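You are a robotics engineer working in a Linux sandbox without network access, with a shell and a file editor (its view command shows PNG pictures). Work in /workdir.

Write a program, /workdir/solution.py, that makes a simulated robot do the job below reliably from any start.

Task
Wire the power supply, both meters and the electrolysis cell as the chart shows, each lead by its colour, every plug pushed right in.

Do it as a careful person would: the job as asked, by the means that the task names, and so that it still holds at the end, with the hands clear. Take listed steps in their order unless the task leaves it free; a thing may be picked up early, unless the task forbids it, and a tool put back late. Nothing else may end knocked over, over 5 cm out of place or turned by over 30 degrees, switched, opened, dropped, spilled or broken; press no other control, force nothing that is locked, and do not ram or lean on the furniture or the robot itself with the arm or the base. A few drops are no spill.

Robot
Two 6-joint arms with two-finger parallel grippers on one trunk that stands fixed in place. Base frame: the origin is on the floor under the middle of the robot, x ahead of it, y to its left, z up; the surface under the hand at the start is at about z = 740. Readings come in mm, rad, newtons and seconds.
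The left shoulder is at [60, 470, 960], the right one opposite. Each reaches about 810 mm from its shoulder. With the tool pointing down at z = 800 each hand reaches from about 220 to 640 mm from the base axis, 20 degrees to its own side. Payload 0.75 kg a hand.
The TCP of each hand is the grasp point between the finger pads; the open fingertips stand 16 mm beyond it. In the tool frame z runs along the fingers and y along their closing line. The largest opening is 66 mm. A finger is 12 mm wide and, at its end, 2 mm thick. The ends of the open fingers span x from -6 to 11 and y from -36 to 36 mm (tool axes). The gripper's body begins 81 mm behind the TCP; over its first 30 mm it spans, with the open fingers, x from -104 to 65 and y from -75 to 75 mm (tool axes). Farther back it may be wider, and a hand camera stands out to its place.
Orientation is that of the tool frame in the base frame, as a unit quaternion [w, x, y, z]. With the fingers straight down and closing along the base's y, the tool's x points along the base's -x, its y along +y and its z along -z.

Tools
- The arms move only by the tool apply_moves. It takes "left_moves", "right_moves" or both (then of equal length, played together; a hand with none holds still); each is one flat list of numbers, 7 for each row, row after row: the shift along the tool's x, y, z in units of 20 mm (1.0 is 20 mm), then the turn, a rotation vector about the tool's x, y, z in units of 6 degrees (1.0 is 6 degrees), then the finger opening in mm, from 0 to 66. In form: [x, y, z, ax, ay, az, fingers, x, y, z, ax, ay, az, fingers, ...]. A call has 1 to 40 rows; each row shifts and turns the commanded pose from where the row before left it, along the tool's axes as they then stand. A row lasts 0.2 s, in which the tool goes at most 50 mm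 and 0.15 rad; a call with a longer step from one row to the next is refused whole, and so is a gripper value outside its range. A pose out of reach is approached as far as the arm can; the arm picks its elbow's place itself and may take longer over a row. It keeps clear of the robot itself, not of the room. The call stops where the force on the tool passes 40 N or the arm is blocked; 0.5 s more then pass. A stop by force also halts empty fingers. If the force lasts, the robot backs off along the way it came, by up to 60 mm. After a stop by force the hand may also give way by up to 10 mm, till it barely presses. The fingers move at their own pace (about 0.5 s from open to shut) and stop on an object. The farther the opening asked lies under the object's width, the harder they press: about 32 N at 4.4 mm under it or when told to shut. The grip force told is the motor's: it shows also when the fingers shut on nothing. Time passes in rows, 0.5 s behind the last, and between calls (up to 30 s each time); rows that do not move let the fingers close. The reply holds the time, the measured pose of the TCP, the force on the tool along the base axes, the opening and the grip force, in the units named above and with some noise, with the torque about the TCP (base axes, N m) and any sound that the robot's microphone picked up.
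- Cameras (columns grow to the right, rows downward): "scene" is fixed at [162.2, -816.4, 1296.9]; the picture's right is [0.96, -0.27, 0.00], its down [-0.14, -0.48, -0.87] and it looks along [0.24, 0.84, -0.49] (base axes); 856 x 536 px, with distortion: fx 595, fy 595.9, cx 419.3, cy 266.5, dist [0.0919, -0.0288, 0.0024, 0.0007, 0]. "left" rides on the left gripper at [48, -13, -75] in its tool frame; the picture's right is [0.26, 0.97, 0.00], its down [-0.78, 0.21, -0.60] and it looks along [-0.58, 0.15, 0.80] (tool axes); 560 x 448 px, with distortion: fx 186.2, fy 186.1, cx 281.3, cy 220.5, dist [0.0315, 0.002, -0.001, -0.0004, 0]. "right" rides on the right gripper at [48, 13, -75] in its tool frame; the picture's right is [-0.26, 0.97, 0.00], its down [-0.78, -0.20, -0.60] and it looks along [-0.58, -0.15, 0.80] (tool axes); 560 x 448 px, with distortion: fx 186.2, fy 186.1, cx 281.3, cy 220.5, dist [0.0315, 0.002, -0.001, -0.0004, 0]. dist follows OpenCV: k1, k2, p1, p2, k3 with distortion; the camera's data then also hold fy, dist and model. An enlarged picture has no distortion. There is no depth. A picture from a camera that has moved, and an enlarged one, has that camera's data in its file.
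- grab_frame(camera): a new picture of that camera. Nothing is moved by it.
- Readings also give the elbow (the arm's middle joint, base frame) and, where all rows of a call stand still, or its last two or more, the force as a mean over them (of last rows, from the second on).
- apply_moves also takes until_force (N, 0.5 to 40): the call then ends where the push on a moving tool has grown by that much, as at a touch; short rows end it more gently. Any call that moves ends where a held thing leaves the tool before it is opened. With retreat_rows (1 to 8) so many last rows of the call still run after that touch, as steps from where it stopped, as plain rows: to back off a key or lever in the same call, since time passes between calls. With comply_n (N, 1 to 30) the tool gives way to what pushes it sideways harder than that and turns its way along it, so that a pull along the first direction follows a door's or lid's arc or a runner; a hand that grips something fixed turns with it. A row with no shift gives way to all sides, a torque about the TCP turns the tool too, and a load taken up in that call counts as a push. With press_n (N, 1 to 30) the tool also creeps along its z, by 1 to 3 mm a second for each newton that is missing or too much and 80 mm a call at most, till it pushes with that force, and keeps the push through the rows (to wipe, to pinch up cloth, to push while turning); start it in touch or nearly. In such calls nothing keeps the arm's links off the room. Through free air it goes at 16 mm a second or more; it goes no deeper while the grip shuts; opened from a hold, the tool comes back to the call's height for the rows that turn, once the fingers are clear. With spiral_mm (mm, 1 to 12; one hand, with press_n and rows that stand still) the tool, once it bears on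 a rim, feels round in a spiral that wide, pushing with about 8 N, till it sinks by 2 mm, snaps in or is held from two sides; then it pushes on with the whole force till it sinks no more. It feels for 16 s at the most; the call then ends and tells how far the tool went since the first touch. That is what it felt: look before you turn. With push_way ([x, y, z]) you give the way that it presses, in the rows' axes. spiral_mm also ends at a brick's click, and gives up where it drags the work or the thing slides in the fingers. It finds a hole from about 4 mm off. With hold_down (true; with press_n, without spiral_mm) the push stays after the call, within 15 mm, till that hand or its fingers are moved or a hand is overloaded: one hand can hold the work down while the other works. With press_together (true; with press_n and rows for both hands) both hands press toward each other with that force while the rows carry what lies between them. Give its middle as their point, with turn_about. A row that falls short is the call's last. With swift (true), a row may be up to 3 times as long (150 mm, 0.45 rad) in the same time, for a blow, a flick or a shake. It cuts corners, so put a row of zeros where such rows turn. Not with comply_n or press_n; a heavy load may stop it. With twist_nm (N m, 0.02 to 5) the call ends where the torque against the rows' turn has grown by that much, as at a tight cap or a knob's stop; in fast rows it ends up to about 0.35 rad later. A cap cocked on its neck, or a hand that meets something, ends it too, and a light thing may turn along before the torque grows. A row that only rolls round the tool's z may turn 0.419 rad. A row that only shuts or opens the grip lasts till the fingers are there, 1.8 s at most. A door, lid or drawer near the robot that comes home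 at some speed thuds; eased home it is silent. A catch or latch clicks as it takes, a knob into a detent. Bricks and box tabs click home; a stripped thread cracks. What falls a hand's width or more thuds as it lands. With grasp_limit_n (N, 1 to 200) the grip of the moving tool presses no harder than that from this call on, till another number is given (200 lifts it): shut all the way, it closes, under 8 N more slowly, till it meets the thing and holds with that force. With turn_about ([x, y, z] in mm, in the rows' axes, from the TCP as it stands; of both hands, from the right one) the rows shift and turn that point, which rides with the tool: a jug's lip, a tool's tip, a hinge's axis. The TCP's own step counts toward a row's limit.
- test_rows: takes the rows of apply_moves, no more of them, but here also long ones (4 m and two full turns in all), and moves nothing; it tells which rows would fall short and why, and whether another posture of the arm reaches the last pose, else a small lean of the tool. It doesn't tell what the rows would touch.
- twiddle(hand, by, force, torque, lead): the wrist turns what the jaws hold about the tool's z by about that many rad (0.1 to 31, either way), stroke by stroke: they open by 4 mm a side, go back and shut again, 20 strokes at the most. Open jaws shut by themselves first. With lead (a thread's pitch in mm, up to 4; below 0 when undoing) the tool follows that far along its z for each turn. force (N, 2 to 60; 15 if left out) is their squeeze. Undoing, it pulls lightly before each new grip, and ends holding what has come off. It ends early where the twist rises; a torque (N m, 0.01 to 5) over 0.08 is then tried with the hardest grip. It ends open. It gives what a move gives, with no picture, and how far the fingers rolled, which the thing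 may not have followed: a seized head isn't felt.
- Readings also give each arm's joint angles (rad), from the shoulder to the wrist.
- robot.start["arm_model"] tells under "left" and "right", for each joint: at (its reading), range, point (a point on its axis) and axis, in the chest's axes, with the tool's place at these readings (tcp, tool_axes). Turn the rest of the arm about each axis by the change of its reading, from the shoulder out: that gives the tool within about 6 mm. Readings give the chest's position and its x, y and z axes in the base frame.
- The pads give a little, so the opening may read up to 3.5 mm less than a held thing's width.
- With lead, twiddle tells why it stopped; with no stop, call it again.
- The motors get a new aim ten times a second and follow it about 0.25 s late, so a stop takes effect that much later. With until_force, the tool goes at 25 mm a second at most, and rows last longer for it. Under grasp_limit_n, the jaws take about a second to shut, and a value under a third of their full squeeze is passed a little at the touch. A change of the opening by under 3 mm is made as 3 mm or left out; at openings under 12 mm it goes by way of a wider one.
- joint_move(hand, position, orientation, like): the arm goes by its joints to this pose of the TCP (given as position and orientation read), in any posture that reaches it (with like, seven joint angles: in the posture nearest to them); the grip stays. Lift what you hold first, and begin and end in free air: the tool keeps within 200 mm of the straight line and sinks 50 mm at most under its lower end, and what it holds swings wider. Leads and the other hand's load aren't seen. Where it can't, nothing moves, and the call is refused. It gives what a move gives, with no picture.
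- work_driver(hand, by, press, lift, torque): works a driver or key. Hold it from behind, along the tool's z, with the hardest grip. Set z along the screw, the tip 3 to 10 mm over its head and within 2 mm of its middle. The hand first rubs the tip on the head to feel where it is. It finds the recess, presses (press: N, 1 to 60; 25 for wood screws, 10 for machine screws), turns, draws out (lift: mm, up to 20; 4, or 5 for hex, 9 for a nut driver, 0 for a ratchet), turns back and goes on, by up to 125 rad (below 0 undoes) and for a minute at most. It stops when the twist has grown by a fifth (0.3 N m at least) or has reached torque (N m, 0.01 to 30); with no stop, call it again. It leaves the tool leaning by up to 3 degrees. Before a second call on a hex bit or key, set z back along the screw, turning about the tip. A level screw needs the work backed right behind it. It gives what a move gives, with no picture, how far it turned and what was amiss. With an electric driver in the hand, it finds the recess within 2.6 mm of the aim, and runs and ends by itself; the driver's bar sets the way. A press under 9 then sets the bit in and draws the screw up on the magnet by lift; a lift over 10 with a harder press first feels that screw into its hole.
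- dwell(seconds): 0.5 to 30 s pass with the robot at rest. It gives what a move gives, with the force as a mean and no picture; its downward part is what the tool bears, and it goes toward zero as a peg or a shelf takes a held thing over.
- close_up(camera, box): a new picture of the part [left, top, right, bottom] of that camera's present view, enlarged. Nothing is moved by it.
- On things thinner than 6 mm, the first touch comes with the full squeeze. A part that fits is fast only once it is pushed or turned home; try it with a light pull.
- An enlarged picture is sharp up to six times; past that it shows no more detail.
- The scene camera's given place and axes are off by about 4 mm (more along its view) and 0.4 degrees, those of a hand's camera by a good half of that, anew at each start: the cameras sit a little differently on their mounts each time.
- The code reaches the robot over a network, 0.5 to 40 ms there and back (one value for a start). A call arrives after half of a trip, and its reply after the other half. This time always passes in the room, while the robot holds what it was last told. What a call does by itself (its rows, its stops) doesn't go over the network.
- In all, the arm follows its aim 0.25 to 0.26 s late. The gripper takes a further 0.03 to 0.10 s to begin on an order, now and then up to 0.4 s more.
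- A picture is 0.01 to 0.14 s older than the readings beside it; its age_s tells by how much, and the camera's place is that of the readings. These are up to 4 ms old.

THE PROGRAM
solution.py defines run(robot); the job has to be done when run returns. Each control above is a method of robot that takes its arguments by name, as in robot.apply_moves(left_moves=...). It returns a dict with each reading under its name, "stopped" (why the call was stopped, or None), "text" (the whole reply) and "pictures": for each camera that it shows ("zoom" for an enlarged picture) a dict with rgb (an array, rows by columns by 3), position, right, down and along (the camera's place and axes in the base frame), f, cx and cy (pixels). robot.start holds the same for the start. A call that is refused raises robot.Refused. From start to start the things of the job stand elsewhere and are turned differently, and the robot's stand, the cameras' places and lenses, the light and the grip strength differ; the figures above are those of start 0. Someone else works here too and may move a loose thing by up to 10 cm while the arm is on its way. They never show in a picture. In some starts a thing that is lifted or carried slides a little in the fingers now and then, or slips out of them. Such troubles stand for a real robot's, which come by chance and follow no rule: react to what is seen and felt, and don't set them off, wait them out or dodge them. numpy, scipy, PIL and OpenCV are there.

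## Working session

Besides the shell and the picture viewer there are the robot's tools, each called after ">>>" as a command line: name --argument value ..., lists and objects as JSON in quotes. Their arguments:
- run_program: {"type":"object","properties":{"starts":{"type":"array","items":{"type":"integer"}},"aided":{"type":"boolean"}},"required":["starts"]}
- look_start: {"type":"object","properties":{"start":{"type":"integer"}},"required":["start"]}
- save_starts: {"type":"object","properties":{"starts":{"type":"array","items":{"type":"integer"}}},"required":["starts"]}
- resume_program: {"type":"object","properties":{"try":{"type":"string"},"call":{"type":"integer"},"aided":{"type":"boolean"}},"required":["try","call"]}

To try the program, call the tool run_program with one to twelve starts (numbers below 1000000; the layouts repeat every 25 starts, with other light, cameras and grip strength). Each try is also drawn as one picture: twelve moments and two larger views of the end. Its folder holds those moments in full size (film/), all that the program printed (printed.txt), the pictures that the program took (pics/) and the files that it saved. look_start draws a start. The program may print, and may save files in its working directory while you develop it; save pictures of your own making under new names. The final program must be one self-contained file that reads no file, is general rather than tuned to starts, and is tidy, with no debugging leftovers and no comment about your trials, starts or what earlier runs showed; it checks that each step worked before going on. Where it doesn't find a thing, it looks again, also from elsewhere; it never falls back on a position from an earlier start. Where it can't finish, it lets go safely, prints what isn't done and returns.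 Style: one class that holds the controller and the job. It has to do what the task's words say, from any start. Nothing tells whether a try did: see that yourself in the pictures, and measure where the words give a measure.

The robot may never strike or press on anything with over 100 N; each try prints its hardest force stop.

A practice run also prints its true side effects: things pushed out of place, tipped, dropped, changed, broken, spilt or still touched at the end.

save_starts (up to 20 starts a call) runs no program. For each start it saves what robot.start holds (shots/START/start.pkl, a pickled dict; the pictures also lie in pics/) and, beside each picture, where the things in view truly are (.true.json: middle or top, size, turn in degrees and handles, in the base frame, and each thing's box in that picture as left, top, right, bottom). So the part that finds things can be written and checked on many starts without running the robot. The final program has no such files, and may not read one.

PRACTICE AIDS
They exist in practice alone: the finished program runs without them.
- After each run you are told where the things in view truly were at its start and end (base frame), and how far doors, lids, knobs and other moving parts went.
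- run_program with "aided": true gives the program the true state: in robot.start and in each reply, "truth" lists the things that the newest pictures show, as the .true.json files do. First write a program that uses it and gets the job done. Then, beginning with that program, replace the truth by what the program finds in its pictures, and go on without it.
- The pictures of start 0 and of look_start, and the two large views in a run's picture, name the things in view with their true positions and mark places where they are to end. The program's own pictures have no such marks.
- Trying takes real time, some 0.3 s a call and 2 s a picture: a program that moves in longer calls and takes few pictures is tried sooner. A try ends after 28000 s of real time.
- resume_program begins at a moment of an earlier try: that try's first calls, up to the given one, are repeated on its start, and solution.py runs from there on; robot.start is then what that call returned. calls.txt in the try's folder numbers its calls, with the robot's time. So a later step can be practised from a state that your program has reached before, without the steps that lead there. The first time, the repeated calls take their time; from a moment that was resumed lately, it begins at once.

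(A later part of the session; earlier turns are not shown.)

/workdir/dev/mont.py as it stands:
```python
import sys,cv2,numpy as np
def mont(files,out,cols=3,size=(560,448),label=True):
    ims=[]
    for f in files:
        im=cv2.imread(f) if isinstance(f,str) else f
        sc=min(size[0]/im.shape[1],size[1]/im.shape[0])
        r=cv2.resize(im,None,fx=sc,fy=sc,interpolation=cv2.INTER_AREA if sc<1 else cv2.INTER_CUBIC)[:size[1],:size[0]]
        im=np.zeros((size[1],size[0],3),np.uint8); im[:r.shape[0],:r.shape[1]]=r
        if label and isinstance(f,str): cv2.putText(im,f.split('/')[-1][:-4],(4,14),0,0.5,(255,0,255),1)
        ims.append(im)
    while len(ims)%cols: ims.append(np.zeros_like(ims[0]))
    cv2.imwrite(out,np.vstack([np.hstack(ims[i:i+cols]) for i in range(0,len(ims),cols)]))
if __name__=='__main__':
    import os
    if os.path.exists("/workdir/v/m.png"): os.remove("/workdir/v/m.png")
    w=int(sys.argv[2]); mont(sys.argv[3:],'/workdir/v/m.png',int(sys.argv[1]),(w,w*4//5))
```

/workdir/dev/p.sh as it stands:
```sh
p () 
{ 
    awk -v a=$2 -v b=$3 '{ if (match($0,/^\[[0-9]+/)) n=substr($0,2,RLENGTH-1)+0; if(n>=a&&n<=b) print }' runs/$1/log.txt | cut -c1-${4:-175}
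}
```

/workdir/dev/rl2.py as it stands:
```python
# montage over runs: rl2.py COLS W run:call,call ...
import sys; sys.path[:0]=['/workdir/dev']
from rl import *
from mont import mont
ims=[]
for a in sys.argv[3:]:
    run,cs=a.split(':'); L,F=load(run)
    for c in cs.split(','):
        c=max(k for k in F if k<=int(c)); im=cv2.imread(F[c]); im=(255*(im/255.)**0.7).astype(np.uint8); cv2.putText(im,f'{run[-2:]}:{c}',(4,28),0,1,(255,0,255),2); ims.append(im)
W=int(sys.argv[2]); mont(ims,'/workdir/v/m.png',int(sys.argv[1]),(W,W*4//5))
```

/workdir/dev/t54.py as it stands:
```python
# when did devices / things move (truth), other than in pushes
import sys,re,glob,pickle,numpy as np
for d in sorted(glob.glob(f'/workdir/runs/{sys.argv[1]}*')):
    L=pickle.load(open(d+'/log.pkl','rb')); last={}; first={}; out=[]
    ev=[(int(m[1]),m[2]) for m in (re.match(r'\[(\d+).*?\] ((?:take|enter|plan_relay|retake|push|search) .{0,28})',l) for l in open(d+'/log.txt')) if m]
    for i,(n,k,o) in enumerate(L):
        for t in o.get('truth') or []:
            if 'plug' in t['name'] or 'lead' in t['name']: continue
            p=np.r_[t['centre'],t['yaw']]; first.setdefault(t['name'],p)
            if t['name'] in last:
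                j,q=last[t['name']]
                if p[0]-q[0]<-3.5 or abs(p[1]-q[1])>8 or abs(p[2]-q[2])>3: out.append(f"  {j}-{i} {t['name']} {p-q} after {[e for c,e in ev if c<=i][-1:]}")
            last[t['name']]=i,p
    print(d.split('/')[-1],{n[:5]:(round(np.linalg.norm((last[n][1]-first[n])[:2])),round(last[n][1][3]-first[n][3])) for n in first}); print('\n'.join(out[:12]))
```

>>> run_program --starts '[203,207,208,211,212,213,214,215,217,218,222,224]' --aided true

```text
start 203: the program ran to its end; ended at 1449 s after 1062 calls; force stops 0; side effects: none; picture: runs/030_start203/film.png
truly, at the start (base frame, mm): red lead middle [297.0, 307.0, 743.0]; red plug middle [393.0, 359.0, 746.0], turned -89.0 degrees; red plug middle [394.0, 259.0, 746.0], turned -89.0 degrees; yellow lead middle [244.0, 119.0, 744.0]; yellow plug middle [345.0, 153.0, 746.0], turned -99.0 degrees; yellow plug middle [333.0, 54.0, 746.0], turned -102.0 degrees; black lead middle [241.0, 14.0, 743.0]; black plug middle [363.0, 224.0, 746.0], turned -82.0 degrees; black plug middle [411.0, -163.0, 746.0], turned -83.0 degrees; green lead middle [331.0, -28.0, 743.0]; green plug middle [427.0, 34.0, 746.0], turned -86.0 degrees; green plug middle [435.0, -75.0, 746.0], turned -86.0 degrees; blue lead middle [323.0, -295.0, 743.0]; blue plug middle [421.0, -247.0, 746.0], turned -91.0 degrees; blue plug middle [419.0, -347.0, 746.0], turned -91.0 degrees; ammeter middle [543.0, 125.0, 801.0], turned -92.0 degrees
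truly, at the end (base frame, mm): red lead middle [376.0, 208.0, 758.0]; red plug middle [464.0, 278.0, 775.0], turned -86.0 degrees; red plug middle [475.0, 149.0, 775.0], turned -90.0 degrees; yellow lead middle [389.0, 32.0, 760.0]; yellow plug middle [475.0, 101.0, 775.0], turned -90.0 degrees; yellow plug middle [475.0, 13.0, 775.0], turned -90.0 degrees; black lead middle [361.0, 56.0, 753.0]; black plug middle [461.0, 322.0, 775.0], turned -86.0 degrees; black plug middle [475.0, -79.0, 775.0], turned -90.0 degrees; green lead middle [387.0, -111.0, 762.0]; green plug middle [475.0, -27.0, 775.0], turned -90.0 degrees; green plug middle [475.0, -219.0, 775.0], turned -90.0 degrees; blue lead middle [388.0, -174.0, 762.0]; blue plug middle [475.0, -119.0, 775.0], turned -90.0 degrees; blue plug middle [475.0, -266.0, 775.0], turned -91.0 degrees; power supply middle [533.0, 304.0, 796.0], turned -86.0 degrees
A step failed: the socket of the supply isn't where it was.
A step failed: the red plug can't be taken as planned.
A step failed: the socket of the supply isn't where it was.
A step failed: the socket of the supply isn't where it was.
A step failed: the socket of the supply isn't where it was.
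A step failed: the red plug can't be taken as planned.
A step failed: the socket of the supply isn't where it was.

start 207: the program ran to its end; ended at 909 s after 724 calls; force stops 0; side effects: none; picture: runs/030_start207/film.png
truly, at the start (base frame, mm): red lead middle [357.0, 212.0, 743.0]; red plug middle [430.0, 292.0, 746.0], turned -70.0 degrees; red plug middle [465.0, 199.0, 746.0], turned -70.0 degrees; yellow lead middle [345.0, -25.0, 743.0]; yellow plug middle [429.0, 43.0, 746.0], turned -79.0 degrees; yellow plug middle [449.0, -55.0, 746.0], turned -79.0 degrees; black lead middle [272.0, -31.0, 739.0]; black plug middle [453.0, 134.0, 746.0], turned -100.0 degrees; black plug middle [383.0, -248.0, 746.0], turned -100.0 degrees; green lead middle [346.0, -188.0, 742.0]; green plug middle [429.0, -113.0, 746.0], turned -74.0 degrees; green plug middle [460.0, -219.0, 746.0], turned -74.0 degrees; blue lead middle [387.0, -426.0, 743.0]; blue plug middle [463.0, -349.0, 746.0], turned -72.0 degrees; blue plug middle [494.0, -444.0, 746.0], turned -72.0 degrees; ammeter middle [580.0, 38.0, 801.0], turned -87.0 degrees
truly, at the end (base frame, mm): red lead middle [431.0, 128.0, 759.0]; red plug middle [525.0, 190.0, 775.0], turned -90.0 degrees; red plug middle [525.0, 71.0, 775.0], turned -90.0 degrees; yellow lead middle [431.0, -33.0, 758.0]; yellow plug middle [525.0, 23.0, 775.0], turned -90.0 degrees; yellow plug middle [525.0, -87.0, 775.0], turned -90.0 degrees; black lead middle [394.0, 16.0, 751.0]; black plug middle [525.0, 234.0, 775.0], turned -90.0 degrees; black plug middle [525.0, -179.0, 775.0], turned -90.0 degrees; green lead middle [438.0, -229.0, 758.0]; green plug middle [525.0, -127.0, 775.0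], turned -90.0 degrees; green plug middle [525.0, -337.0, 775.0], turned -90.0 degrees; blue lead middle [436.0, -301.0, 759.0]; blue plug middle [525.0, -219.0, 775.0], turned -90.0 degrees; blue plug middle [525.0, -386.0, 775.0], turned -90.0 degrees; voltmeter middle [596.0, -361.0, 801.0], turned -90.0 degrees
A step failed: the fingers didn't close on the plug alone.
A step failed: the blue plug can't be taken as planned.

start 208: the program ran to its end; ended at 900 s after 695 calls; force stops 0; side effects: none; picture: runs/030_start208/film.png
truly, at the start (base frame, mm): red lead middle [282.0, 393.0, 743.0]; red plug middle [391.0, 395.0, 746.0], turned -116.0 degrees; red plug middle [347.0, 305.0, 746.0], turned -116.0 degrees; yellow lead middle [261.0, 98.0, 744.0]; yellow plug middle [314.0, 194.0, 746.0], turned -53.0 degrees; yellow plug middle [367.0, 110.0, 746.0], turned -56.0 degrees; black lead middle [253.0, 73.0, 743.0]; black plug middle [406.0, 266.0, 746.0], turned -91.0 degrees; black plug middle [399.0, -124.0, 746.0], turned -91.0 degrees; green lead middle [294.0, 56.0, 745.0]; green plug middle [413.0, 54.0, 746.0], turned -124.0 degrees; green plug middle [352.0, -37.0, 746.0], turned -124.0 degrees; blue lead middle [298.0, -227.0, 743.0]; blue plug middle [396.0, -180.0, 746.0], turned -92.0 degrees; blue plug middle [392.0, -280.0, 746.0], turned -92.0 degrees; electrolysis cell middle [545.0, -3.0, 814.0], turned -90.0 degrees
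truly, at the end (base frame, mm): red lead middle [377.0, 281.0, 760.0]; red plug middle [463.0, 337.0, 775.0], turned -97.0 degrees; red plug middle [475.0, 212.0, 775.0], turned -90.0 degrees; yellow lead middle [381.0, 117.0, 758.0]; yellow plug middle [475.0, 164.0, 775.0], turned -90.0 degrees; yellow plug middle [475.0, 63.0, 775.0], turned -90.0 degrees; black lead middle [352.0, 125.0, 751.0]; black plug middle [468.0, 381.0, 775.0], turned -96.0 degrees; black plug middle [475.0, -29.0, 775.0], turned -89.0 degrees; green lead middle [383.0, -75.0, 763.0]; green plug middle [475.0, 23.0, 775.0], turned -90.0 degrees; green plug middle [475.0, -165.0, 775.0], turned -90.0 degrees; blue lead middle [386.0, -129.0, 759.0]; blue plug middle [475.0, -69.0, 775.0], turned -90.0 degrees; blue plug middle [475.0, -213.0, 775.0], turned -90.0 degrees; power supply middle [536.0, 350.0, 796.0], turned -97.0 degrees
A step failed: the black plug can't be taken as planned.

start 211: the program ran to its end; ended at 969 s after 741 calls; force stops 0; side effects: none; picture: runs/030_start211/film.png
truly, at the start (base frame, mm): red lead middle [367.0, 287.0, 743.0]; red plug middle [423.0, 380.0, 746.0], turned -58.0 degrees; red plug middle [475.0, 295.0, 746.0], turned -58.0 degrees; yellow lead middle [387.0, 69.0, 743.0]; yellow plug middle [437.0, 162.0, 746.0], turned -55.0 degrees; yellow plug middle [497.0, 84.0, 746.0], turned -58.0 degrees; black lead middle [353.0, 27.0, 742.0]; black plug middle [514.0, 213.0, 746.0], turned -93.0 degrees; black plug middle [486.0, -176.0, 746.0], turned -93.0 degrees; green lead middle [377.0, -37.0, 743.0]; green plug middle [480.0, 12.0, 746.0], turned -91.0 degrees; green plug middle [475.0, -94.0, 746.0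], turned -94.0 degrees; blue lead middle [327.0, -210.0, 744.0]; blue plug middle [411.0, -145.0, 746.0], turned -83.0 degrees; blue plug middle [432.0, -245.0, 746.0], turned -80.0 degrees; electrolysis cell middle [639.0, -49.0, 814.0], turned -93.0 degrees
truly, at the end (base frame, mm): red lead middle [481.0, 235.0, 758.0]; red plug middle [575.0, 294.0, 775.0], turned -90.0 degrees; red plug middle [575.0, 177.0, 775.0], turned -90.0 degrees; yellow lead middle [481.0, 70.0, 759.0]; yellow plug middle [575.0, 129.0, 775.0], turned -90.0 degrees; yellow plug middle [574.0, 14.0, 775.0], turned -90.0 degrees; black lead middle [447.0, 91.0, 751.0]; black plug middle [575.0, 338.0, 775.0], turned -90.0 degrees; black plug middle [575.0, -79.0, 775.0], turned -90.0 degrees; green lead middle [482.0, -112.0, 757.0]; green plug middle [575.0, -27.0, 775.0], turned -90.0 degrees; green plug middle [575.0, -201.0, 775.0], turned -91.0 degrees; blue lead middle [483.0, -171.0, 762.0]; blue plug middle [575.0, -118.0, 775.0], turned -90.0 degrees; blue plug middle [575.0, -249.0, 775.0], turned -90.0 degrees; power supply middle [646.0, 316.0, 796.0], turned -90.0 degrees

start 212: the program ran to its end; ended at 813 s after 668 calls; force stops 0; side effects: none; picture: runs/030_start212/film.png
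truly, at the start (base frame, mm): red lead middle [361.0, 329.0, 743.0]; red plug middle [470.0, 327.0, 746.0], turned -119.0 degrees; red plug middle [422.0, 239.0, 746.0], turned -119.0 degrees; yellow lead middle [353.0, 12.0, 743.0]; yellow plug middle [404.0, 108.0, 746.0], turned -55.0 degrees; yellow plug middle [461.0, 26.0, 746.0], turned -55.0 degrees; black lead middle [278.0, 4.0, 741.0]; black plug middle [466.0, 159.0, 746.0], turned -103.0 degrees; black plug middle [377.0, -220.0, 746.0], turned -104.0 degrees; green lead middle [326.0, -120.0, 743.0]; green plug middle [415.0, -47.0, 746.0], turned -80.0 degrees; green plug middle [435.0, -156.0, 746.0], turned -80.0 degrees; blue lead middle [369.0, -246.0, 743.0]; blue plug middle [466.0, -197.0, 746.0], turned -91.0 degrees; blue plug middle [465.0, -297.0, 746.0], turned -91.0 degrees; ammeter middle [580.0, 94.0, 801.0], turned -90.0 degrees
truly, at the end (base frame, mm): red lead middle [426.0, 185.0, 763.0]; red plug middle [517.0, 239.0, 775.0], turned -85.0 degrees; red plug middle [525.0, 124.0, 775.0], turned -90.0 degrees; yellow lead middle [431.0, 19.0, 758.0]; yellow plug middle [525.0, 76.0, 775.0], turned -90.0 degrees; yellow plug middle [525.0, -37.0, 775.0], turned -90.0 degrees; black lead middle [382.0, 31.0, 753.0]; black plug middle [512.0, 282.0, 775.0], turned -84.0 degrees; black plug middle [525.0, -129.0, 775.0], turned -90.0 degrees; green lead middle [433.0, -169.0, 760.0]; green plug middle [525.0, -77.0, 775.0], turned -90.0 degrees; green plug middle [525.0, -263.0, 775.0], turned -90.0 degrees; blue lead middle [433.0, -240.0, 758.0]; blue plug middle [525.0, -169.0, 775.0], turned -90.0 degrees; blue plug middle [525.0, -311.0, 775.0], turned -90.0 degrees; power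 supply middle [585.0, 267.0, 796.0], turned -85.0 degrees

start 213: the program ran to its end; ended at 851 s after 680 calls; force stops 0; side effects: none; picture: runs/030_start213/film.png
truly, at the start (base frame, mm): red lead middle [304.0, 359.0, 743.0]; red plug middle [401.0, 407.0, 746.0], turned -91.0 degrees; red plug middle [399.0, 307.0, 746.0], turned -91.0 degrees; yellow lead middle [306.0, 109.0, 744.0]; yellow plug middle [393.0, 179.0, 746.0], turned -75.0 degrees; yellow plug middle [402.0, 99.0, 746.0], turned -64.0 degrees; black lead middle [296.0, 59.0, 742.0]; black plug middle [435.0, 260.0, 746.0], turned -87.0 degrees; black plug middle [454.0, -129.0, 746.0], turned -87.0 degrees; green lead middle [350.0, 1.0, 743.0]; green plug middle [460.0, 34.0, 746.0], turned -102.0 degrees; green plug middle [437.0, -73.0, 746.0], turned -102.0 degrees; blue lead middle [335.0, -265.0, 743.0]; blue plug middle [404.0, -181.0, 746.0], turned -67.0 degrees; blue plug middle [443.0, -274.0, 746.0], turned -67.0 degrees; ammeter middle [577.0, 166.0, 801.0], turned -95.0 degrees
truly, at the end (base frame, mm): red lead middle [432.0, 258.0, 759.0]; red plug middle [523.0, 327.0, 775.0], turned -91.0 degrees; red plug middle [525.0, 194.0, 775.0], turned -90.0 degrees; yellow lead middle [430.0, 101.0, 758.0]; yellow plug middle [525.0, 146.0, 775.0], turned -90.0 degrees; yellow plug middle [525.0, 57.0, 775.0], turned -90.0 degrees; black lead middle [396.0, 169.0, 751.0]; black plug middle [524.0, 371.0, 775.0], turned -91.0 degrees; black plug middle [525.0, -35.0, 775.0], turned -90.0 degrees; green lead middle [436.0, -80.0, 757.0]; green plug middle [525.0, 17.0, 775.0], turned -90.0 degrees; green plug middle [525.0, -180.0, 775.0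], turned -90.0 degrees; blue lead middle [435.0, -150.0, 759.0]; blue plug middle [525.0, -75.0, 775.0], turned -90.0 degrees; blue plug middle [525.0, -228.0, 775.0], turned -90.0 degrees; power supply middle [595.0, 348.0, 796.0], turned -91.0 degrees
A step failed: the red plug can't be taken as planned.

start 214: the program ran to its end; ended at 804 s after 654 calls; force stops 0; side effects: none; picture: runs/030_start214/film.png
truly, at the start (base frame, mm): red lead middle [352.0, 264.0, 743.0]; red plug middle [436.0, 332.0, 746.0], turned -78.0 degrees; red plug middle [456.0, 234.0, 746.0], turned -78.0 degrees; yellow lead middle [362.0, 15.0, 743.0]; yellow plug middle [442.0, 88.0, 746.0], turned -75.0 degrees; yellow plug middle [468.0, -9.0, 746.0], turned -75.0 degrees; black lead middle [280.0, -28.0, 742.0]; black plug middle [414.0, 177.0, 746.0], turned -86.0 degrees; black plug middle [441.0, -212.0, 746.0], turned -86.0 degrees; green lead middle [350.0, -129.0, 743.0]; green plug middle [450.0, -73.0, 746.0], turned -89.0 degrees; green plug middle [452.0, -183.0, 746.0], turned -89.0 degrees; blue lead middle [367.0, -330.0, 743.0]; blue plug middle [459.0, -273.0, 746.0], turned -86.0 degrees; blue plug middle [466.0, -373.0, 746.0], turned -86.0 degrees; ammeter middle [577.0, 89.0, 801.0], turned -84.0 degrees
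truly, at the end (base frame, mm): red lead middle [425.0, 170.0, 760.0]; red plug middle [516.0, 226.0, 775.0], turned -90.0 degrees; red plug middle [525.0, 127.0, 775.0], turned -90.0 degrees; yellow lead middle [431.0, 22.0, 758.0]; yellow plug middle [525.0, 79.0, 775.0], turned -90.0 degrees; yellow plug middle [525.0, -35.0, 775.0], turned -90.0 degrees; black lead middle [389.0, 48.0, 751.0]; black plug middle [515.0, 270.0, 775.0], turned -89.0 degrees; black plug middle [525.0, -127.0, 775.0], turned -90.0 degrees; green lead middle [435.0, -171.0, 757.0]; green plug middle [525.0, -75.0, 775.0], turned -90.0 degrees; green plug middle [525.0, -267.0, 775.0], turned -90.0 degrees; blue lead middle [434.0, -240.0, 758.0]; blue plug middle [525.0, -167.0, 775.0], turned -90.0 degrees; blue plug middle [525.0, -315.0, 775.0], turned -90.0 degrees; voltmeter middle [596.0, -291.0, 801.0], turned -90.0 degrees

start 215: the program ran to its end; ended at 904 s after 711 calls; force stops 1, the hardest at 40 N; side effects: none; picture: runs/030_start215/film.png
truly, at the start (base frame, mm): red lead middle [294.0, 439.0, 743.0]; red plug middle [402.0, 457.0, 746.0], turned -108.0 degrees; red plug middle [371.0, 362.0, 746.0], turned -108.0 degrees; yellow lead middle [289.0, 217.0, 745.0]; yellow plug middle [390.0, 255.0, 746.0], turned -96.0 degrees; yellow plug middle [379.0, 156.0, 746.0], turned -98.0 degrees; black lead middle [294.0, 121.0, 742.0]; black plug middle [441.0, 316.0, 746.0], turned -89.0 degrees; black plug middle [444.0, -74.0, 746.0], turned -90.0 degrees; green lead middle [329.0, 66.0, 743.0]; green plug middle [443.0, 80.0, 746.0], turned -112.0 degrees; green plug middle [402.0, -22.0, 746.0], turned -112.0 degrees; blue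 lead middle [351.0, -166.0, 743.0]; blue plug middle [459.0, -152.0, 746.0], turned -110.0 degrees; blue plug middle [425.0, -246.0, 746.0], turned -110.0 degrees; electrolysis cell middle [576.0, 46.0, 814.0], turned -87.0 degrees
truly, at the end (base frame, mm): red lead middle [433.0, 337.0, 764.0]; red plug middle [525.0, 388.0, 775.0], turned -90.0 degrees; red plug middle [525.0, 264.0, 775.0], turned -90.0 degrees; yellow lead middle [430.0, 165.0, 758.0]; yellow plug middle [525.0, 216.0, 775.0], turned -90.0 degrees; yellow plug middle [525.0, 116.0, 775.0], turned -90.0 degrees; black lead middle [385.0, 189.0, 751.0]; black plug middle [525.0, 431.0, 775.0], turned -90.0 degrees; black plug middle [525.0, 24.0, 775.0], turned -90.0 degrees; green lead middle [435.0, -20.0, 757.0]; green plug middle [525.0, 76.0, 775.0], turned -90.0 degrees; green plug middle [525.0, -119.0, 775.0], turned -90.0 degrees; blue lead middle [434.0, -91.0, 759.0]; blue plug middle [525.0, -16.0, 775.0], turned -90.0 degrees; blue plug middle [525.0, -167.0, 775.0], turned -90.0 degrees; power supply middle [596.0, 409.0, 796.0], turned -90.0 degrees

start 217: the program ran to its end; ended at 1326 s after 940 calls; force stops 0; side effects: none; picture: runs/030_start217/film.png
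truly, at the start (base frame, mm): red lead middle [365.0, 502.0, 743.0]; red plug middle [473.0, 515.0, 746.0], turned -111.0 degrees; red plug middle [438.0, 421.0, 746.0], turned -111.0 degrees; yellow lead middle [340.0, 268.0, 743.0]; yellow plug middle [448.0, 253.0, 746.0], turned -125.0 degrees; yellow plug middle [390.0, 172.0, 746.0], turned -126.0 degrees; black lead middle [318.0, 145.0, 742.0]; black plug middle [468.0, 339.0, 746.0], turned -91.0 degrees; black plug middle [464.0, -52.0, 746.0], turned -91.0 degrees; green lead middle [360.0, 154.0, 743.0]; green plug middle [462.0, 206.0, 746.0], turned -92.0 degrees; green plug middle [459.0, 96.0, 746.0], turned -92.0 degrees; blue lead middle [374.0, -159.0, 743.0]; blue plug middle [467.0, -104.0, 746.0], turned -87.0 degrees; blue plug middle [473.0, -204.0, 746.0], turned -87.0 degrees; electrolysis cell middle [579.0, 57.0, 814.0], turned -87.0 degrees
truly, at the end (base frame, mm): red lead middle [428.0, 340.0, 762.0]; red plug middle [518.0, 397.0, 775.0], turned -89.0 degrees; red plug middle [525.0, 274.0, 775.0], turned -90.0 degrees; yellow lead middle [435.0, 167.0, 761.0]; yellow plug middle [525.0, 226.0, 775.0], turned -90.0 degrees; yellow plug middle [524.0, 125.0, 775.0], turned -90.0 degrees; black lead middle [383.0, 190.0, 751.0]; black plug middle [517.0, 441.0, 775.0], turned -88.0 degrees; black plug middle [525.0, 33.0, 775.0], turned -90.0 degrees; green lead middle [436.0, -18.0, 761.0]; green plug middle [525.0, 85.0, 775.0], turned -90.0 degrees; green plug middle [525.0, -118.0, 775.0], turned -90.0 degrees; blue lead middle [444.0, -62.0, 765.0]; blue plug middle [525.0, -7.0, 775.0], turned -90.0 degrees; blue plug middle [525.0, -166.0, 775.0], turned -90.0 degrees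; power supply middle [589.0, 421.0, 796.0], turned -89.0 degrees
A step failed: the fingers didn't close on the plug alone.
A step failed: the green plug isn't where it was.
A step failed: the red plug can't be taken as planned.

start 218: the program ran to its end; ended at 2012 s after 1206 calls; force stops 1, the hardest at 47 N; side effects: el yellow lead is still touched; el black lead is still touched; picture: runs/030_start218/film.png
truly, at the start (base frame, mm): red lead middle [292.0, 220.0, 744.0]; red plug middle [353.0, 304.0, 746.0], turned -64.0 degrees; red plug middle [402.0, 228.0, 746.0], turned -62.0 degrees; yellow lead middle [340.0, 116.0, 743.0]; yellow plug middle [446.0, 138.0, 746.0], turned -105.0 degrees; yellow plug middle [420.0, 42.0, 746.0], turned -105.0 degrees; black lead middle [275.0, -23.0, 742.0]; black plug middle [410.0, 170.0, 746.0], turned -93.0 degrees; black plug middle [432.0, -216.0, 746.0], turned -89.0 degrees; green lead middle [364.0, -113.0, 743.0]; green plug middle [467.0, -62.0, 746.0], turned -92.0 degrees; green plug middle [463.0, -171.0, 746.0], turned -92.0 degrees; blue lead middle [386.0, -335.0, 743.0]; blue plug middle [488.0, -297.0, 746.0], turned -97.0 degrees; blue plug middle [476.0, -397.0, 746.0], turned -97.0 degrees; voltmeter middle [595.0, -293.0, 801.0], turned -90.0 degrees
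truly, at the end (base frame, mm): red lead middle [431.0, 187.0, 762.0]; red plug middle [525.0, 123.0, 775.0], turned -90.0 degrees; red plug middle [522.0, 250.0, 775.0], turned 89.0 degrees; yellow lead middle [430.0, 26.0, 759.0]; yellow plug middle [525.0, 75.0, 775.0], turned -90.0 degrees; yellow plug middle [525.0, -23.0, 775.0], turned -90.0 degrees; black lead middle [394.0, 96.0, 750.0]; black plug middle [516.0, 294.0, 774.0], turned -91.0 degrees; black plug middle [525.0, -115.0, 775.0], turned -90.0 degrees; green lead middle [437.0, -165.0, 758.0]; green plug middle [525.0, -63.0, 775.0], turned -90.0 degrees; green plug middle [525.0, -269.0, 775.0], turned -90.0 degrees; blue lead middle [436.0, -236.0, 759.0]; blue plug middle [525.0, -155.0, 775.0], turned -90.0 degrees; blue plug middle [525.0, -317.0, 775.0], turned -90.0 degrees; ammeter middle [596.0, 99.0, 801.0], turned -90.0 degrees
A step failed: the plug slipped out of the fingers.
A step failed: the black plug isn't where it was.
A step failed: the fingers didn't close on the plug alone.
A step failed: the fingers didn't close on the plug alone.
A step failed: the blue plug can't be taken as planned.
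A step failed: the black plug can't be taken as planned.
A step failed: the black plug isn't where it was.
A step failed: the fingers didn't close on the plug alone.
A step failed: the left arm was stopped.
A step failed: the fingers didn't close on the plug alone.
A step failed: the fingers didn't close on the plug alone.
CRASH

start 222: the program ran to its end; ended at 810 s after 658 calls; force stops 0; side effects: none; picture: runs/030_start222/film.png
truly, at the start (base frame, mm): red lead middle [306.0, 307.0, 743.0]; red plug middle [381.0, 385.0, 746.0], turned -71.0 degrees; red plug middle [413.0, 290.0, 746.0], turned -71.0 degrees; yellow lead middle [328.0, 113.0, 743.0]; yellow plug middle [423.0, 165.0, 746.0], turned -88.0 degrees; yellow plug middle [426.0, 65.0, 746.0], turned -88.0 degrees; black lead middle [244.0, 38.0, 742.0]; black plug middle [401.0, 226.0, 746.0], turned -93.0 degrees; black plug middle [384.0, -163.0, 746.0], turned -93.0 degrees; green lead middle [292.0, -14.0, 743.0]; green plug middle [401.0, 20.0, 746.0], turned -101.0 degrees; green plug middle [380.0, -87.0, 746.0], turned -101.0 degrees; blue lead middle [308.0, -316.0, 743.0]; blue plug middle [377.0, -232.0, 746.0], turned -67.0 degrees; blue plug middle [416.0, -324.0, 746.0], turned -67.0 degrees; electrolysis cell middle [545.0, -53.0, 814.0], turned -90.0 degrees
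truly, at the end (base frame, mm): red lead middle [383.0, 246.0, 766.0]; red plug middle [470.0, 301.0, 775.0], turned -90.0 degrees; red plug middle [475.0, 162.0, 775.0], turned -90.0 degrees; yellow lead middle [381.0, 63.0, 758.0]; yellow plug middle [475.0, 113.0, 775.0], turned -90.0 degrees; yellow plug middle [475.0, 13.0, 775.0], turned -90.0 degrees; black lead middle [331.0, 101.0, 751.0]; black plug middle [470.0, 344.0, 775.0], turned -90.0 degrees; black plug middle [475.0, -79.0, 775.0], turned -90.0 degrees; green lead middle [382.0, -115.0, 760.0]; green plug middle [475.0, -27.0, 775.0], turned -90.0 degrees; green plug middle [475.0, -203.0, 775.0], turned -90.0 degrees; blue lead middle [382.0, -184.0, 758.0]; blue plug middle [475.0, -119.0, 775.0], turned -90.0 degrees; blue plug middle [475.0, -251.0, 775.0], turned -90.0 degrees; power supply middle [541.0, 323.0, 796.0], turned -90.0 degrees
A step failed: the blue plug can't be taken as planned.

start 224: the program ran to its end; ended at 913 s after 719 calls; force stops 0; side effects: none; picture: runs/030_start224/film.png
truly, at the start (base frame, mm): red lead middle [308.0, 247.0, 743.0]; red plug middle [399.0, 306.0, 746.0], turned -84.0 degrees; red plug middle [409.0, 207.0, 746.0], turned -84.0 degrees; yellow lead middle [324.0, 22.0, 743.0]; yellow plug middle [417.0, 76.0, 746.0], turned -87.0 degrees; yellow plug middle [422.0, -24.0, 746.0], turned -87.0 degrees; black lead middle [239.0, -70.0, 742.0]; black plug middle [366.0, 139.0, 746.0], turned -84.0 degrees; black plug middle [406.0, -248.0, 746.0], turned -84.0 degrees; green lead middle [303.0, -153.0, 743.0]; green plug middle [401.0, -94.0, 746.0], turned -88.0 degrees; green plug middle [406.0, -203.0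, 746.0], turned -88.0 degrees; blue lead middle [290.0, -323.0, 743.0]; blue plug middle [395.0, -292.0, 746.0], turned -101.0 degrees; blue plug middle [376.0, -390.0, 746.0], turned -101.0 degrees; ammeter middle [537.0, 26.0, 801.0], turned -91.0 degrees
truly, at the end (base frame, mm): red lead middle [374.0, 109.0, 758.0]; red plug middle [459.0, 184.0, 775.0], turned -86.0 degrees; red plug middle [475.0, 54.0, 775.0], turned -90.0 degrees; yellow lead middle [380.0, -41.0, 758.0]; yellow plug middle [475.0, 6.0, 775.0], turned -90.0 degrees; yellow plug middle [475.0, -87.0, 775.0], turned -90.0 degrees; black lead middle [319.0, 12.0, 750.0]; black plug middle [455.0, 227.0, 775.0], turned -86.0 degrees; black plug middle [475.0, -179.0, 775.0], turned -90.0 degrees; green lead middle [387.0, -228.0, 757.0]; green plug middle [475.0, -127.0, 775.0], turned -90.0 degrees; green plug middle [475.0, -329.0, 775.0], turned -90.0 degrees; blue lead middle [385.0, -298.0, 759.0]; blue plug middle [475.0, -219.0, 775.0], turned -90.0 degrees; blue plug middle [475.0, -377.0, 775.0], turned -90.0 degrees; voltmeter middle [546.0, -353.0, 801.0], turned -90.0 degrees
```

```bash
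cd /workdir && rm -rf runs/024_* runs/025_* runs/027_* runs/028_*; python3 dev/t54.py 030 | grep -v '^$'; . dev/p.sh; p 030_start218 26 1300 160 | grep -E "\] (take|enter|plan_relay|sight_loose|TROUBLE|retake|sight_plugged black|search black)|STOPPED" | awk '{k=$0; sub(/^\[[0-9]+ [0-9]+s\]/,"",k); if(k!=l) print; l=k}'
```

```text
030_start203 {'ammet': (3, 2), 'elect': (1, 0), 'power': (2, 0), 'voltm': (5, -2)}
030_start207 {'ammet': (18, -3), 'voltm': (15, 3), 'power': (1, 0), 'elect': (1, 0)}
030_start208 {'elect': (1, 0), 'voltm': (10, -2), 'ammet': (1, 0), 'power': (1, 0)}
030_start211 {'elect': (8, 3), 'voltm': (15, -4), 'ammet': (20, -1), 'power': (21, -1)}
030_start212 {'ammet': (17, 0), 'power': (0, -1), 'voltm': (14, 4), 'elect': (1, 0)}
030_start213 {'ammet': (19, 5), 'elect': (4, 1), 'power': (13, -3), 'voltm': (17, 1)}
030_start214 {'ammet': (24, -6), 'voltm': (12, 9), 'power': (0, 0), 'elect': (4, -1)}
  496-497 ammeter [12.  9.  0. -2.] after ['take left yellow (25, 0, 0, 0) wi']
030_start215 {'elect': (20, -3), 'voltm': (1, 0), 'ammet': (2, 0), 'power': (12, -3)}
030_start217 {'elect': (17, -3), 'ammet': (23, 1), 'power': (2, -1), 'voltm': (11, 7)}
030_start218 {'voltm': (1, 0), 'ammet': (15, -3), 'power': (10, -1), 'elect': (9, -4)}
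030_start222 {'elect': (1, 0), 'ammet': (1, 0), 'power': (1, 0), 'voltm': (19, -5)}
030_start224 {'ammet': (10, 1), 'voltm': (21, 1), 'power': (1, 0), 'elect': (1, 0)}
[32 49s] search black calls 6 [ 432.4 -210.2  746. ] h0.8 p-0.0 true [432.0, -216.0, 746.0] h1 p0 | [409.2 162.6 746. ] h-3.6 p-0.1 true [410.0, 170.0, 746.0] h
[51 83s] sight_loose black [410.8 162.  741.1] h-3.3 p0.1 true [410.0, 170.0, 746.0] h-3 p0 
[68 103s] take left black (20, 0, 0, 0) width 10.7 grip 25.4 
   STOPPED 104 stopped in row 4 (left hand): the held thing left the tool; the commanded p
[105] TROUBLE the plug slipped out of the fingers
[125 188s] search black calls 18 [ 427.6 -215.4  745.9] h-21.6 p-0.2 true [429.0, -217.0, 746.0] h-23 p0 | [539.3 283.6 746. ] h-2.2 p-0.0 true [516.0, 295.0, 7
[132 201s] sight_loose green [469.1 -49.4 742. ] h-0.9 p0.1 true [467.0, -62.0, 746.0] h-2 p0 
[148 220s] take right green (25, 0, 0, 0) width 10.7 grip 24.9 
[179 251s] enter green ('cell', 1) roll 0 tip [17.   0.2  1. ]
[219 325s] sight_loose yellow [419.2  43.8 741.8] h-15.0 p0.2 true [420.0, 42.0, 746.0] h-15 p0 
[235 344s] take left yellow (30, 0, 0, 0) width 10.7 grip 24.7 
   STOPPED 268 stopped in row 5 (left hand): the arm was blocked; the commanded pose is no
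   STOPPED 269 stopped in row 5 (left hand): the arm was blocked; the commanded pose is no
[271 384s] enter yellow ('cell', 0) roll 10 tip [17.   1.2  0.1]
[282 401s] sight_loose yellow [452.9 145.  742.3] h35.5 p0.1 true [450.0, 138.0, 746.0] h35 p0 
[299 420s] take left yellow (25, 0, 0, 0) width 10.7 grip 25.2 
[333 456s] enter yellow ('ammeter', 1) roll 0 tip [17.   5.3 -2.3]
[344 474s] sight_loose red [356.  343.6 743.2] h57.0 p-0.1 true [352.0, 337.0, 746.0] h57 p0 
[360 492s] take left red (25, 0, 0, 0) width 10.7 grip 25.9 
[392 525s] enter red ('ammeter', 0) roll 0 tip [16.4  0.3 -0.7]
[429 601s] search black calls 30 [ 430.  -224.1  745.9] h-30.5 p-0.1 true [428.0, -218.0, 746.0] h-32 p0 | [381.9 277.6 746. ] h57.9 p0.0 true [516.0, 295.0, 77
[433 610s] sight_loose red [440.4 340.5 744.9] h56.8 p-0.1 true [437.0, 333.0, 746.0] h-124 p0 
[448 627s] take left red (25, 0, 0, 0) width 10.7 grip 26.1 
[478 659s] enter red ('supply', 1) roll 0 tip [17.   0.1 -0.1]
[525 760s] search black calls 42 [ 422.4 -231.5  746. ] h-34.9 p-0.0 true [428.0, -218.0, 746.0] h-36 p0
[532 776s] sight_loose black [ 434.7 -217.2  741. ] h-34.0 p0.3 true [428.0, -218.0, 746.0] h-36 p0 
[548 794s] take right black (25, 0, 0, 0) width 10.7 grip 25.1 
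[579 826s] enter black ('cell', 2) roll 0 tip [17.  -1.4 -0.6]
[584 832s] sight_plugged black ('cell', 2) depth 17.1 true [525.0, -115.0, 775.0] h0 p0
[618 908s] search black calls 34 [372.2 284.5 746. ] h57.0 p0.0 true [517.0, 293.0, 774.0] h0 p3
[618 908s] plan_relay ('supply', 0) TANGLED left (25, 0, 0, 7) from [372.2 284.5 746. ] h57.0 p0.0 to [371.7 314.5 746. ] h0.0 p0.0
[621] TROUBLE the black plug isn't where it was
[654 993s] search black calls 33 [383.2 155.7 746. ] h87.8 p-0.0 true [517.0, 293.0, 774.0] h0 p3
[654 993s] plan_relay ('supply', 0) TANGLED left (25, 0, 0, -6) from [383.2 155.7 746. ] h87.8 p-0.0 to [371.7 125.7 746. ] h0.0 p0.0
[663 1024s] sight_loose black [393.  180.9 747.6] h98.3 p0.1 true [517.0, 293.0, 774.0] h0 p3 OVERLAIN
[677] TROUBLE the fingers didn't close on the plug alone
[716 1128s] search black calls 37 [390.1 163.2 746. ] h84.3 p-0.0 true [517.0, 293.0, 774.0] h0 p3
[716 1128s] plan_relay ('supply', 0) TANGLED left (25, 0, 0, 0) from [390.1 163.2 746. ] h84.3 p-0.0 to [421.7 193.2 746. ] h0.0 p0.0
[721 1141s] sight_loose black [392.7 179.4 751.1] h97.0 p0.1 true [517.0, 293.0, 774.0] h0 p3 OVERLAIN
[736] TROUBLE the fingers didn't close on the plug alone
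[745 1177s] sight_loose green [ 468.6 -170.7  744.3] h-7.9 p0.1 true [466.0, -176.0, 746.0] h-8 p0 
[760 1195s] take right green (25, 0, 0, 0) width 10.7 grip 24.9 
[792 1228s] enter green ('voltmeter', 0) roll 0 tip [17.  -1.3 -1.5]
[803] TROUBLE the blue plug can't be taken as planned
[807 1253s] sight_loose blue [ 490.9 -293.6  742.3] h-7.1 p-0.0 true [488.0, -297.0, 746.0] h-7 p0 
[824 1273s] take right blue (25, 0, 0, 0) width 10.7 grip 24.8 
[854 1302s] enter blue ('cell', 3) roll 0 tip [16.1  0.1 -0.6]
[865 1322s] sight_loose blue [ 465.9 -372.5  745. ] h-53.3 p-0.1 true [461.0, -372.0, 746.0] h-53 p0 
[880 1341s] take right blue (20, 0, 0, 0) width 10.7 grip 24.9 
[912 1374s] enter blue ('voltmeter', 1) roll 0 tip [15.6 -0.3 -0.6]
[955 1465s] search black calls 38 [386.7 -95.1 746. ] h-28.3 p-0.0 true [525.0, -115.0, 775.0] h0 p0
[960] TROUBLE the black plug can't be taken as planned
[960 1478s] plan_relay ('supply', 0) TANGLED right (25, 0, 0, 0) from [ 403.1 -103.   746.7] h-14.9 p0.2 to [402.2 -73.  746. ] h0.0 p0.0
[963] TROUBLE the black plug isn't where it was
[1000 1571s] search black calls 37 [376.1  36.9 746. ] h64.1 p0.1 true [525.0, -115.0, 775.0] h0 p0
[1000 1571s] plan_relay ('supply', 0) TANGLED left (12, 0, 0, 7) from [376.1  36.9 746. ] h64.1 p0.1 to [356.1  80.2 746. ] h0.0 p0.0
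[1002 1578s] sight_loose black [381.6  45.2 747.1] h63.7 p0.1 true [525.0, -115.0, 775.0] h0 p0 OVERLAIN
[1013] TROUBLE the fingers didn't close on the plug alone
[1025 1619s] search black calls 10 [534.8 309.6 746. ] h0.6 p-0.0 true [517.0, 293.0, 774.0] h0 p3
[1025 1619s] plan_relay ('supply', 0) TANGLED left (25, 0, 0, -6) from [534.8 309.6 746. ] h0.6 p-0.0 to [462.2 339.6 746. ] h0.0 p0.0
[1029 1640s] sight_loose black [530.  302.4 752.7] h3.9 p0.0 true [517.0, 293.0, 774.0] h0 p3 
   STOPPED 1030 stopped in row 9 (left hand): the force on the tool passed its limit at 47 
[1030] TROUBLE the left arm was stopped
[1065 1726s] search black calls 33 [375.1  35.3 746. ] h64.7 p0.0 true [525.0, -115.0, 775.0] h0 p0
[1065 1726s] plan_relay ('supply', 0) TANGLED right (25, 0, 0, 0) from [375.1  35.3 746. ] h64.7 p0.0 to [355.1  78.9 746. ] h0.0 p0.0
[1067 1733s] sight_loose black [368.4  32.1 738.4] h70.9 p0.0 true [525.0, -115.0, 775.0] h0 p0 OVERLAIN
[1080] TROUBLE the fingers didn't close on the plug alone
[1125 1848s] search black calls 43 [369.5  31.3 746. ] h-109.2 p-0.1 true [525.0, -115.0, 775.0] h0 p0
[1129 1859s] sight_loose black [369.7  36.8 746.9] h-108.2 p0.0 true [525.0, -115.0, 775.0] h0 p0 OVERLAIN
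[1129 1859s] plan_relay ('supply', 0) TANGLED left (25, 0, 0, 0) from [369.7  36.8 746.9] h-108.2 p0.0 to [372.2  81.8 746. ] h-16.5 p0.0
[1131 1864s] sight_loose black [367.9  33.2 738.9] h-108.8 p0.0 true [525.0, -115.0, 775.0] h0 p0 OVERLAIN
[1145] TROUBLE the fingers didn't close on the plug alone
[1189 1982s] search black calls 42 [373.1  21.9 746. ] h65.6 p-0.0 true [525.0, -115.0, 775.0] h0 p0
[1189 1982s] plan_relay ('supply', 0) TANGLED right (25, 0, 0, 7) from [373.1  21.9 746. ] h65.6 p-0.0 to [353.1  -8.1 746. ] h0.0 p0.0
[1192 1992s] sight_loose black [370.1  27.2 740.1] h65.4 p0.0 true [525.0, -115.0, 775.0] h0 p0 OVERLAIN
[1206] TROUBLE the fingers didn't close on the plug alone
```

```bash
cd /workdir && grep -B7 "TROUBLE the socket" runs/030_start203/log.txt | cut -c1-170 | head -34
```

```text
[408 522s] set_grip {'grasp_limit_n': 15} pad [348.4 240.9 739.2] F [-3.8, 2.6, 6.1] w 10.7 13.7
[409 523s] set_grip {'grasp_limit_n': 200} pad [348.6 240.9 739.2] F [-3.9, 2.6, 6.0] w 10.4 29.1
[411 526s] sight_held [329.1 225.4 768.6] h28.7 p1.2 true [347.0, 217.0, 777.0] h29 p0 change [ 1.8 -0.2 -0.3] [ 0.2 -0.8  0.3] pad [ 2.8 -1.2 13.1]
[411 526s] take left black (38, 0, 0, 0) width 10.4 grip 28.8 
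[413 531s] play tip [-26.5  -3.1  -2.2] h4.4 F [-3.1, 2.7, 3.3] w 10.4 true [423.0, 306.0, 780.0] h4 p0 true [471.1 298.8] 4
[414 531s] sight_sockets NONE [('supply', 0)] moved [0. 0. 0.] hand [0. 0. 0.] now [458.9 303.3   4.6] true [471.1 298.8] 4
[415 531s] sight_sockets NONE [('supply', 0)] moved [0. 0. 0.] hand [0. 0. 0.] now [458.9 303.3   4.6] true [471.1 298.8] 4
[415] TROUBLE the socket of the supply isn't where it was
--
[482 643s] set_grip {'grasp_limit_n': 15} pad [356.2 216.6 740.4] F [-1.6, 1.5, 4.1] w 10.7 12.7
[483 644s] set_grip {'grasp_limit_n': 200} pad [356.3 216.7 740.4] F [-3.0, 3.4, 6.5] w 10.4 29.0
[485 647s] sight_held [329.4 216.5 766.4] h-0.2 p1.2 true [347.0, 204.0, 774.0] h-1 p0 change [ 3.3  0.5 -1.4] [ 0.2 -0.6  0.2] pad [ 2.8 -1.4 13.2]
[485 647s] take left black (38, 0, 0, 0) width 10.4 grip 28.8 
[487 652s] play tip [-27.1  -3.1  -1.3] h4.5 F [-3.4, 1.5, 2.0] w 10.4 true [421.0, 306.0, 781.0] h4 p0 true [471.1 298.8] 4
[488 652s] sight_sockets NONE [('supply', 0)] moved [0. 0. 0.] hand [0. 0. 0.] now [459.  304.2   4.6] true [471.1 298.8] 4
[489 652s] sight_sockets NONE [('supply', 0)] moved [0. 0. 0.] hand [0. 0. 0.] now [459.  304.2   4.6] true [471.1 298.8] 4
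[489] TROUBLE the socket of the supply isn't where it was
--
[547 750s] set_grip {'grasp_limit_n': 15} pad [359.9 242.4 740.6] F [-1.7, 1.2, 8.0] w 10.7 14.8
[548 751s] set_grip {'grasp_limit_n': 200} pad [360.  242.5 740.6] F [-2.8, 0.6, 10.1] w 10.4 29.3
[550 754s] sight_held [334.5 239.9 766.5] h3.4 p1.3 true [351.0, 227.0, 774.0] h3 p0 change [ 2.8  0.2 -1.1] [ 0.3 -0.6  0.3] pad [ 3.2 -1.2 13.5]
[550 754s] take left black (38, 0, 0, 0) width 10.4 grip 29.7 
[552 759s] play tip [-26.2  -5.   -1.1] h4.4 F [-3.6, 1.8, 1.8] w 10.4 true [422.0, 305.0, 781.0] h4 p-1 true [471.1 298.8] 4
[553 759s] sight_sockets NONE [('supply', 0)] moved [0. 0. 0.] hand [0. 0. 0.] now [458.8 304.6   4.6] true [471.1 298.8] 4
[554 759s] sight_sockets NONE [('supply', 0)] moved [0. 0. 0.] hand [0. 0. 0.] now [458.8 304.6   4.6] true [471.1 298.8] 4
[554] TROUBLE the socket of the supply isn't where it was
--
[613 857s] set_grip {'grasp_limit_n': 15} pad [357.7 208.9 741.3] F [-1.8, 2.5, 4.2] w 10.7 14.7
[614 858s] set_grip {'grasp_limit_n': 200} pad [357.8 208.9 741.3] F [-2.1, 3.7, 5.3] w 10.4 29.1
[616 860s] sight_held [331.3 208.7 766.1] h-2.1 p1.2 true [347.0, 196.0, 773.0] h-2 p0 change [ 2.5  0.  -1.2] [-0.2 -0.7 -0.2] pad [ 3.5 -1.  13.8]
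[616 860s] take left black (38, 0, 0, 0) width 10.4 grip 29.7 
[618 866s] play tip [-27.3  -4.1  -1.6] h4.6 F [-3.2, 1.9, 3.0] w 10.4 true [420.0, 305.0, 780.0] h4 p-1 true [471.1 298.8] 4
[619 866s] sight_sockets NONE [('supply', 0)] moved [0. 0. 0.] hand [0. 0. 0.] now [458.9 304.4   4.6] true [471.1 298.8] 4
[620 866s] sight_sockets NONE [('supply', 0)] moved [0. 0. 0.] hand [0. 0. 0.] now [458.9 304.4   4.6] true [471.1 298.8] 4
```

```bash
cd /workdir && . dev/p.sh; p 030_start218 92 106 150; p 030_start203 1 1100 190 | grep -E "survey_from left|sight_sockets \[\('sup|NONE" | head -24;  cd dev; python3 rl2.py 4 400 030s203:414,415,488,553
```

```text
[92 126s] play tip [11.5 -0.1 -1.2] h0.1 F [-11.3, 3.4, 1.8] w 10.7 true [507.0, 291.0, 776.0] h0 p-3 true [524. 269.] -1
[93 127s] play tip [11.4 -0.  -1.2] h0.1 F [-3.2, 2.2, -1.0] w 10.7 true [507.0, 291.0, 776.0] h0 p-3 true [524. 269.] -1
[93 127s] push light('supply', 0) calls 5 snapped False
[94 127s] sight_sockets [('sup', 0, 0.46)] moved [-0.4 -0.8 -0. ] hand [ 0.1  0.1 -0.5] now [521.6 260.4  -0.2] true [524. 269.] -1
[95 129s] play tip [12.   0.8 -1.9] h-0.1 F [-12.2, 0.7, 2.8] w 10.7 true [507.0, 291.0, 776.0] h0 p-3 true [524. 269.] -1
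[96 130s] play tip [12.1  0.9 -2. ] h-0.1 F [-15.9, 2.1, 3.8] w 10.7 true [507.0, 291.0, 776.0] h0 p-3 true [524. 269.] -1
[97 132s] play tip [12.1  0.9 -2.1] h-0.1 F [-11.1, 1.0, 1.4] w 10.7 true [507.0, 291.0, 776.0] h-1 p-3 true [524. 269.] -1
[98 133s] play tip [12.6  1.2 -2. ] h-0.2 F [-13.0, 1.8, -0.2] w 10.7 true [507.0, 291.0, 776.0] h-1 p-3 true [524. 269.] -1
[99 135s] play tip [13.3  1.8 -1.8] h-0.4 F [-10.2, -1.4, 0.7] w 10.7 true [507.0, 292.0, 776.0] h-1 p-3 true [525. 270.] -1
[100 136s] play tip [18.3  9.2 -0.9] h-0.6 F [-9.8, 0.3, -7.8] w 10.9 true [513.0, 299.0, 777.0] h-4 p-4 true [529.1 276.2] -4
[101 138s] play tip [20.   9.6  0.4] h-0.9 F [-12.8, 2.4, -1.8] w 10.9 true [514.0, 300.0, 778.0] h-4 p-5 true [530.2 277.2] -5
[102 139s] play tip [21.3  7.4 -0.7] h-0.3 F [-12.3, 0.0, -3.6] w 10.8 true [515.0, 297.0, 777.0] h-3 p-4 true [531.1 275.2] -4
[103 141s] play tip [25.8  7.7  1.7] h0.5 F [-16.0, 1.6, 1.0] w 10.7 true [515.0, 297.0, 776.0] h-3 p-4 true [531.1 275.2] -4
   STOPPED 104 stopped in row 4 (left hand): the held thing left the tool; the commanded p
[105 144s] push ('supply', 0) calls 11 snapped False
[105] TROUBLE the plug slipped out of the fingers
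[106 145s] play tip [12.4  6.7  7.7] h-1.5 F [-9.3, 4.6, 2.2] w 23.2 true [516.0, 295.0, 774.0] h-1 p2 true [532.1 273.1] -3
[5 6s] survey_from left sup 0.0,0.0,0.0 amm 0.0,0.0,0.0 cel 472.3,-57.6,2.7 vol 477.8,-255.3,2.9 t[ 0.  -0.   2.4] w[ 4.1 -3.6 -2.9] s0.4
[9 12s] survey_from left sup 451.7,290.6,4.2 amm 469.0,122.6,0.3 cel 474.0,-58.1,2.0 vol 477.3,-255.7,2.5 t[-0.  -0.   2.6] w[ 4.4 -4.2 -4.2] s0.1
[13 17s] survey_from left sup 453.1,295.3,5.0 amm 470.0,125.6,0.1 cel 475.5,-56.0,2.4 vol 480.0,-253.3,3.0 t[-0.  -0.3  3.3] w[ 5.1 -3.4 -3.9] s0.2
[86 121s] sight_sockets NONE [('cell', 3)] moved [0. 0. 0.] hand [0. 0. 0.] now [477.9 -38.8   1. ] true [485. -53.] 0
[390 501s] sight_sockets [('sup', 0, 1.0), ('sup', 1, 1.0)] moved [ 4.2  4.3 -0.1] hand [-2.4 -2.7  0.8] now [458.9 303.3   4.6] true [471.1 298.8] 4
[414 531s] sight_sockets NONE [('supply', 0)] moved [0. 0. 0.] hand [0. 0. 0.] now [458.9 303.3   4.6] true [471.1 298.8] 4
[415 531s] sight_sockets NONE [('supply', 0)] moved [0. 0. 0.] hand [0. 0. 0.] now [458.9 303.3   4.6] true [471.1 298.8] 4
[466 624s] sight_sockets [('sup', 0, 1.0), ('sup', 1, 1.0)] moved [ 0.1  0.5 -0. ] hand [-0.3 -0.9 -0.2] now [459.  304.2   4.6] true [471.1 298.8] 4
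[488 652s] sight_sockets NONE [('supply', 0)] moved [0. 0. 0.] hand [0. 0. 0.] now [459.  304.2   4.6] true [471.1 298.8] 4
[489 652s] sight_sockets NONE [('supply', 0)] moved [0. 0. 0.] hand [0. 0. 0.] now [459.  304.2   4.6] true [471.1 298.8] 4
[532 732s] sight_sockets [('sup', 0, 1.0), ('sup', 1, 1.0)] moved [0.1 0.1 0. ] hand [-0.2 -0.4  0.1] now [458.8 304.6   4.6] true [471.1 298.8] 4
[553 759s] sight_sockets NONE [('supply', 0)] moved [0. 0. 0.] hand [0. 0. 0.] now [458.8 304.6   4.6] true [471.1 298.8] 4
[554 759s] sight_sockets NONE [('supply', 0)] moved [0. 0. 0.] hand [0. 0. 0.] now [458.8 304.6   4.6] true [471.1 298.8] 4
[597 838s] sight_sockets [('sup', 0, 1.0), ('sup', 1, 1.0)] moved [-0.1 -0.1  0. ] hand [ 0.3  0.1 -0. ] now [458.9 304.4   4.6] true [471.1 298.8] 4
[619 866s] sight_sockets NONE [('supply', 0)] moved [0. 0. 0.] hand [0. 0. 0.] now [458.9 304.4   4.6] true [471.1 298.8] 4
[620 866s] sight_sockets NONE [('supply', 0)] moved [0. 0. 0.] hand [0. 0. 0.] now [458.9 304.4   4.6] true [471.1 298.8] 4
[751 1034s] sight_sockets [('sup', 0, 1.0), ('sup', 1, 1.0)] moved [ 0.  0. -0.] hand [-0.1 -0.3  0.3] now [458.8 304.4   4.5] true [471.1 298.8] 4
[772 1063s] sight_sockets [('sup', 1, 0.82)] moved [ 0.2 -0.1  0. ] hand [-0.8  0.4 -0.5] now [459.  304.3   4.5] true [471.1 298.8] 4
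[775 1065s] sight_sockets [('sup', 1, 0.57)] moved [ 0.2 -0.1 -0.1] hand [-0.4  0.3 -0.5] now [459.2 304.2   4.4] true [471.1 298.8] 4
[780 1068s] sight_sockets [('sup', 1, 0.6)] moved [ 0.1 -0.1 -0. ] hand [-0.3  0.2 -0.3] now [459.3 304.1   4.4] true [471.1 298.8] 4
[787 1073s] sight_sockets [('sup', 1, 0.51)] moved [1.  0.1 0. ] hand [-0.  -0.1 -0.1] now [460.3 304.2   4.4] true [471.1 298.8] 4
[793 1080s] sight_sockets [('sup', 1, 0.54)] moved [0.8 0.6 0.1] hand [-0.1 -0.1  0.1] now [461.7 304.9   4.5] true [471.1 298.8] 4
[801 1092s] sight_sockets [('sup', 0, 1.0), ('sup', 1, 0.78)] moved [-3.4 -1.1  2.4] hand [0.  0.2 0. ] now [459.9 303.9   5. ] true [472.1 298.8] 4
[894 1225s] sight_sockets [('sup', 0, 1.0), ('sup', 1, 0.81)] moved [ 0.1 -0.1  0. ] hand [-0.1  0.   0.6] now [460.1 303.9   5. ] true [472.1 298.8] 4
```

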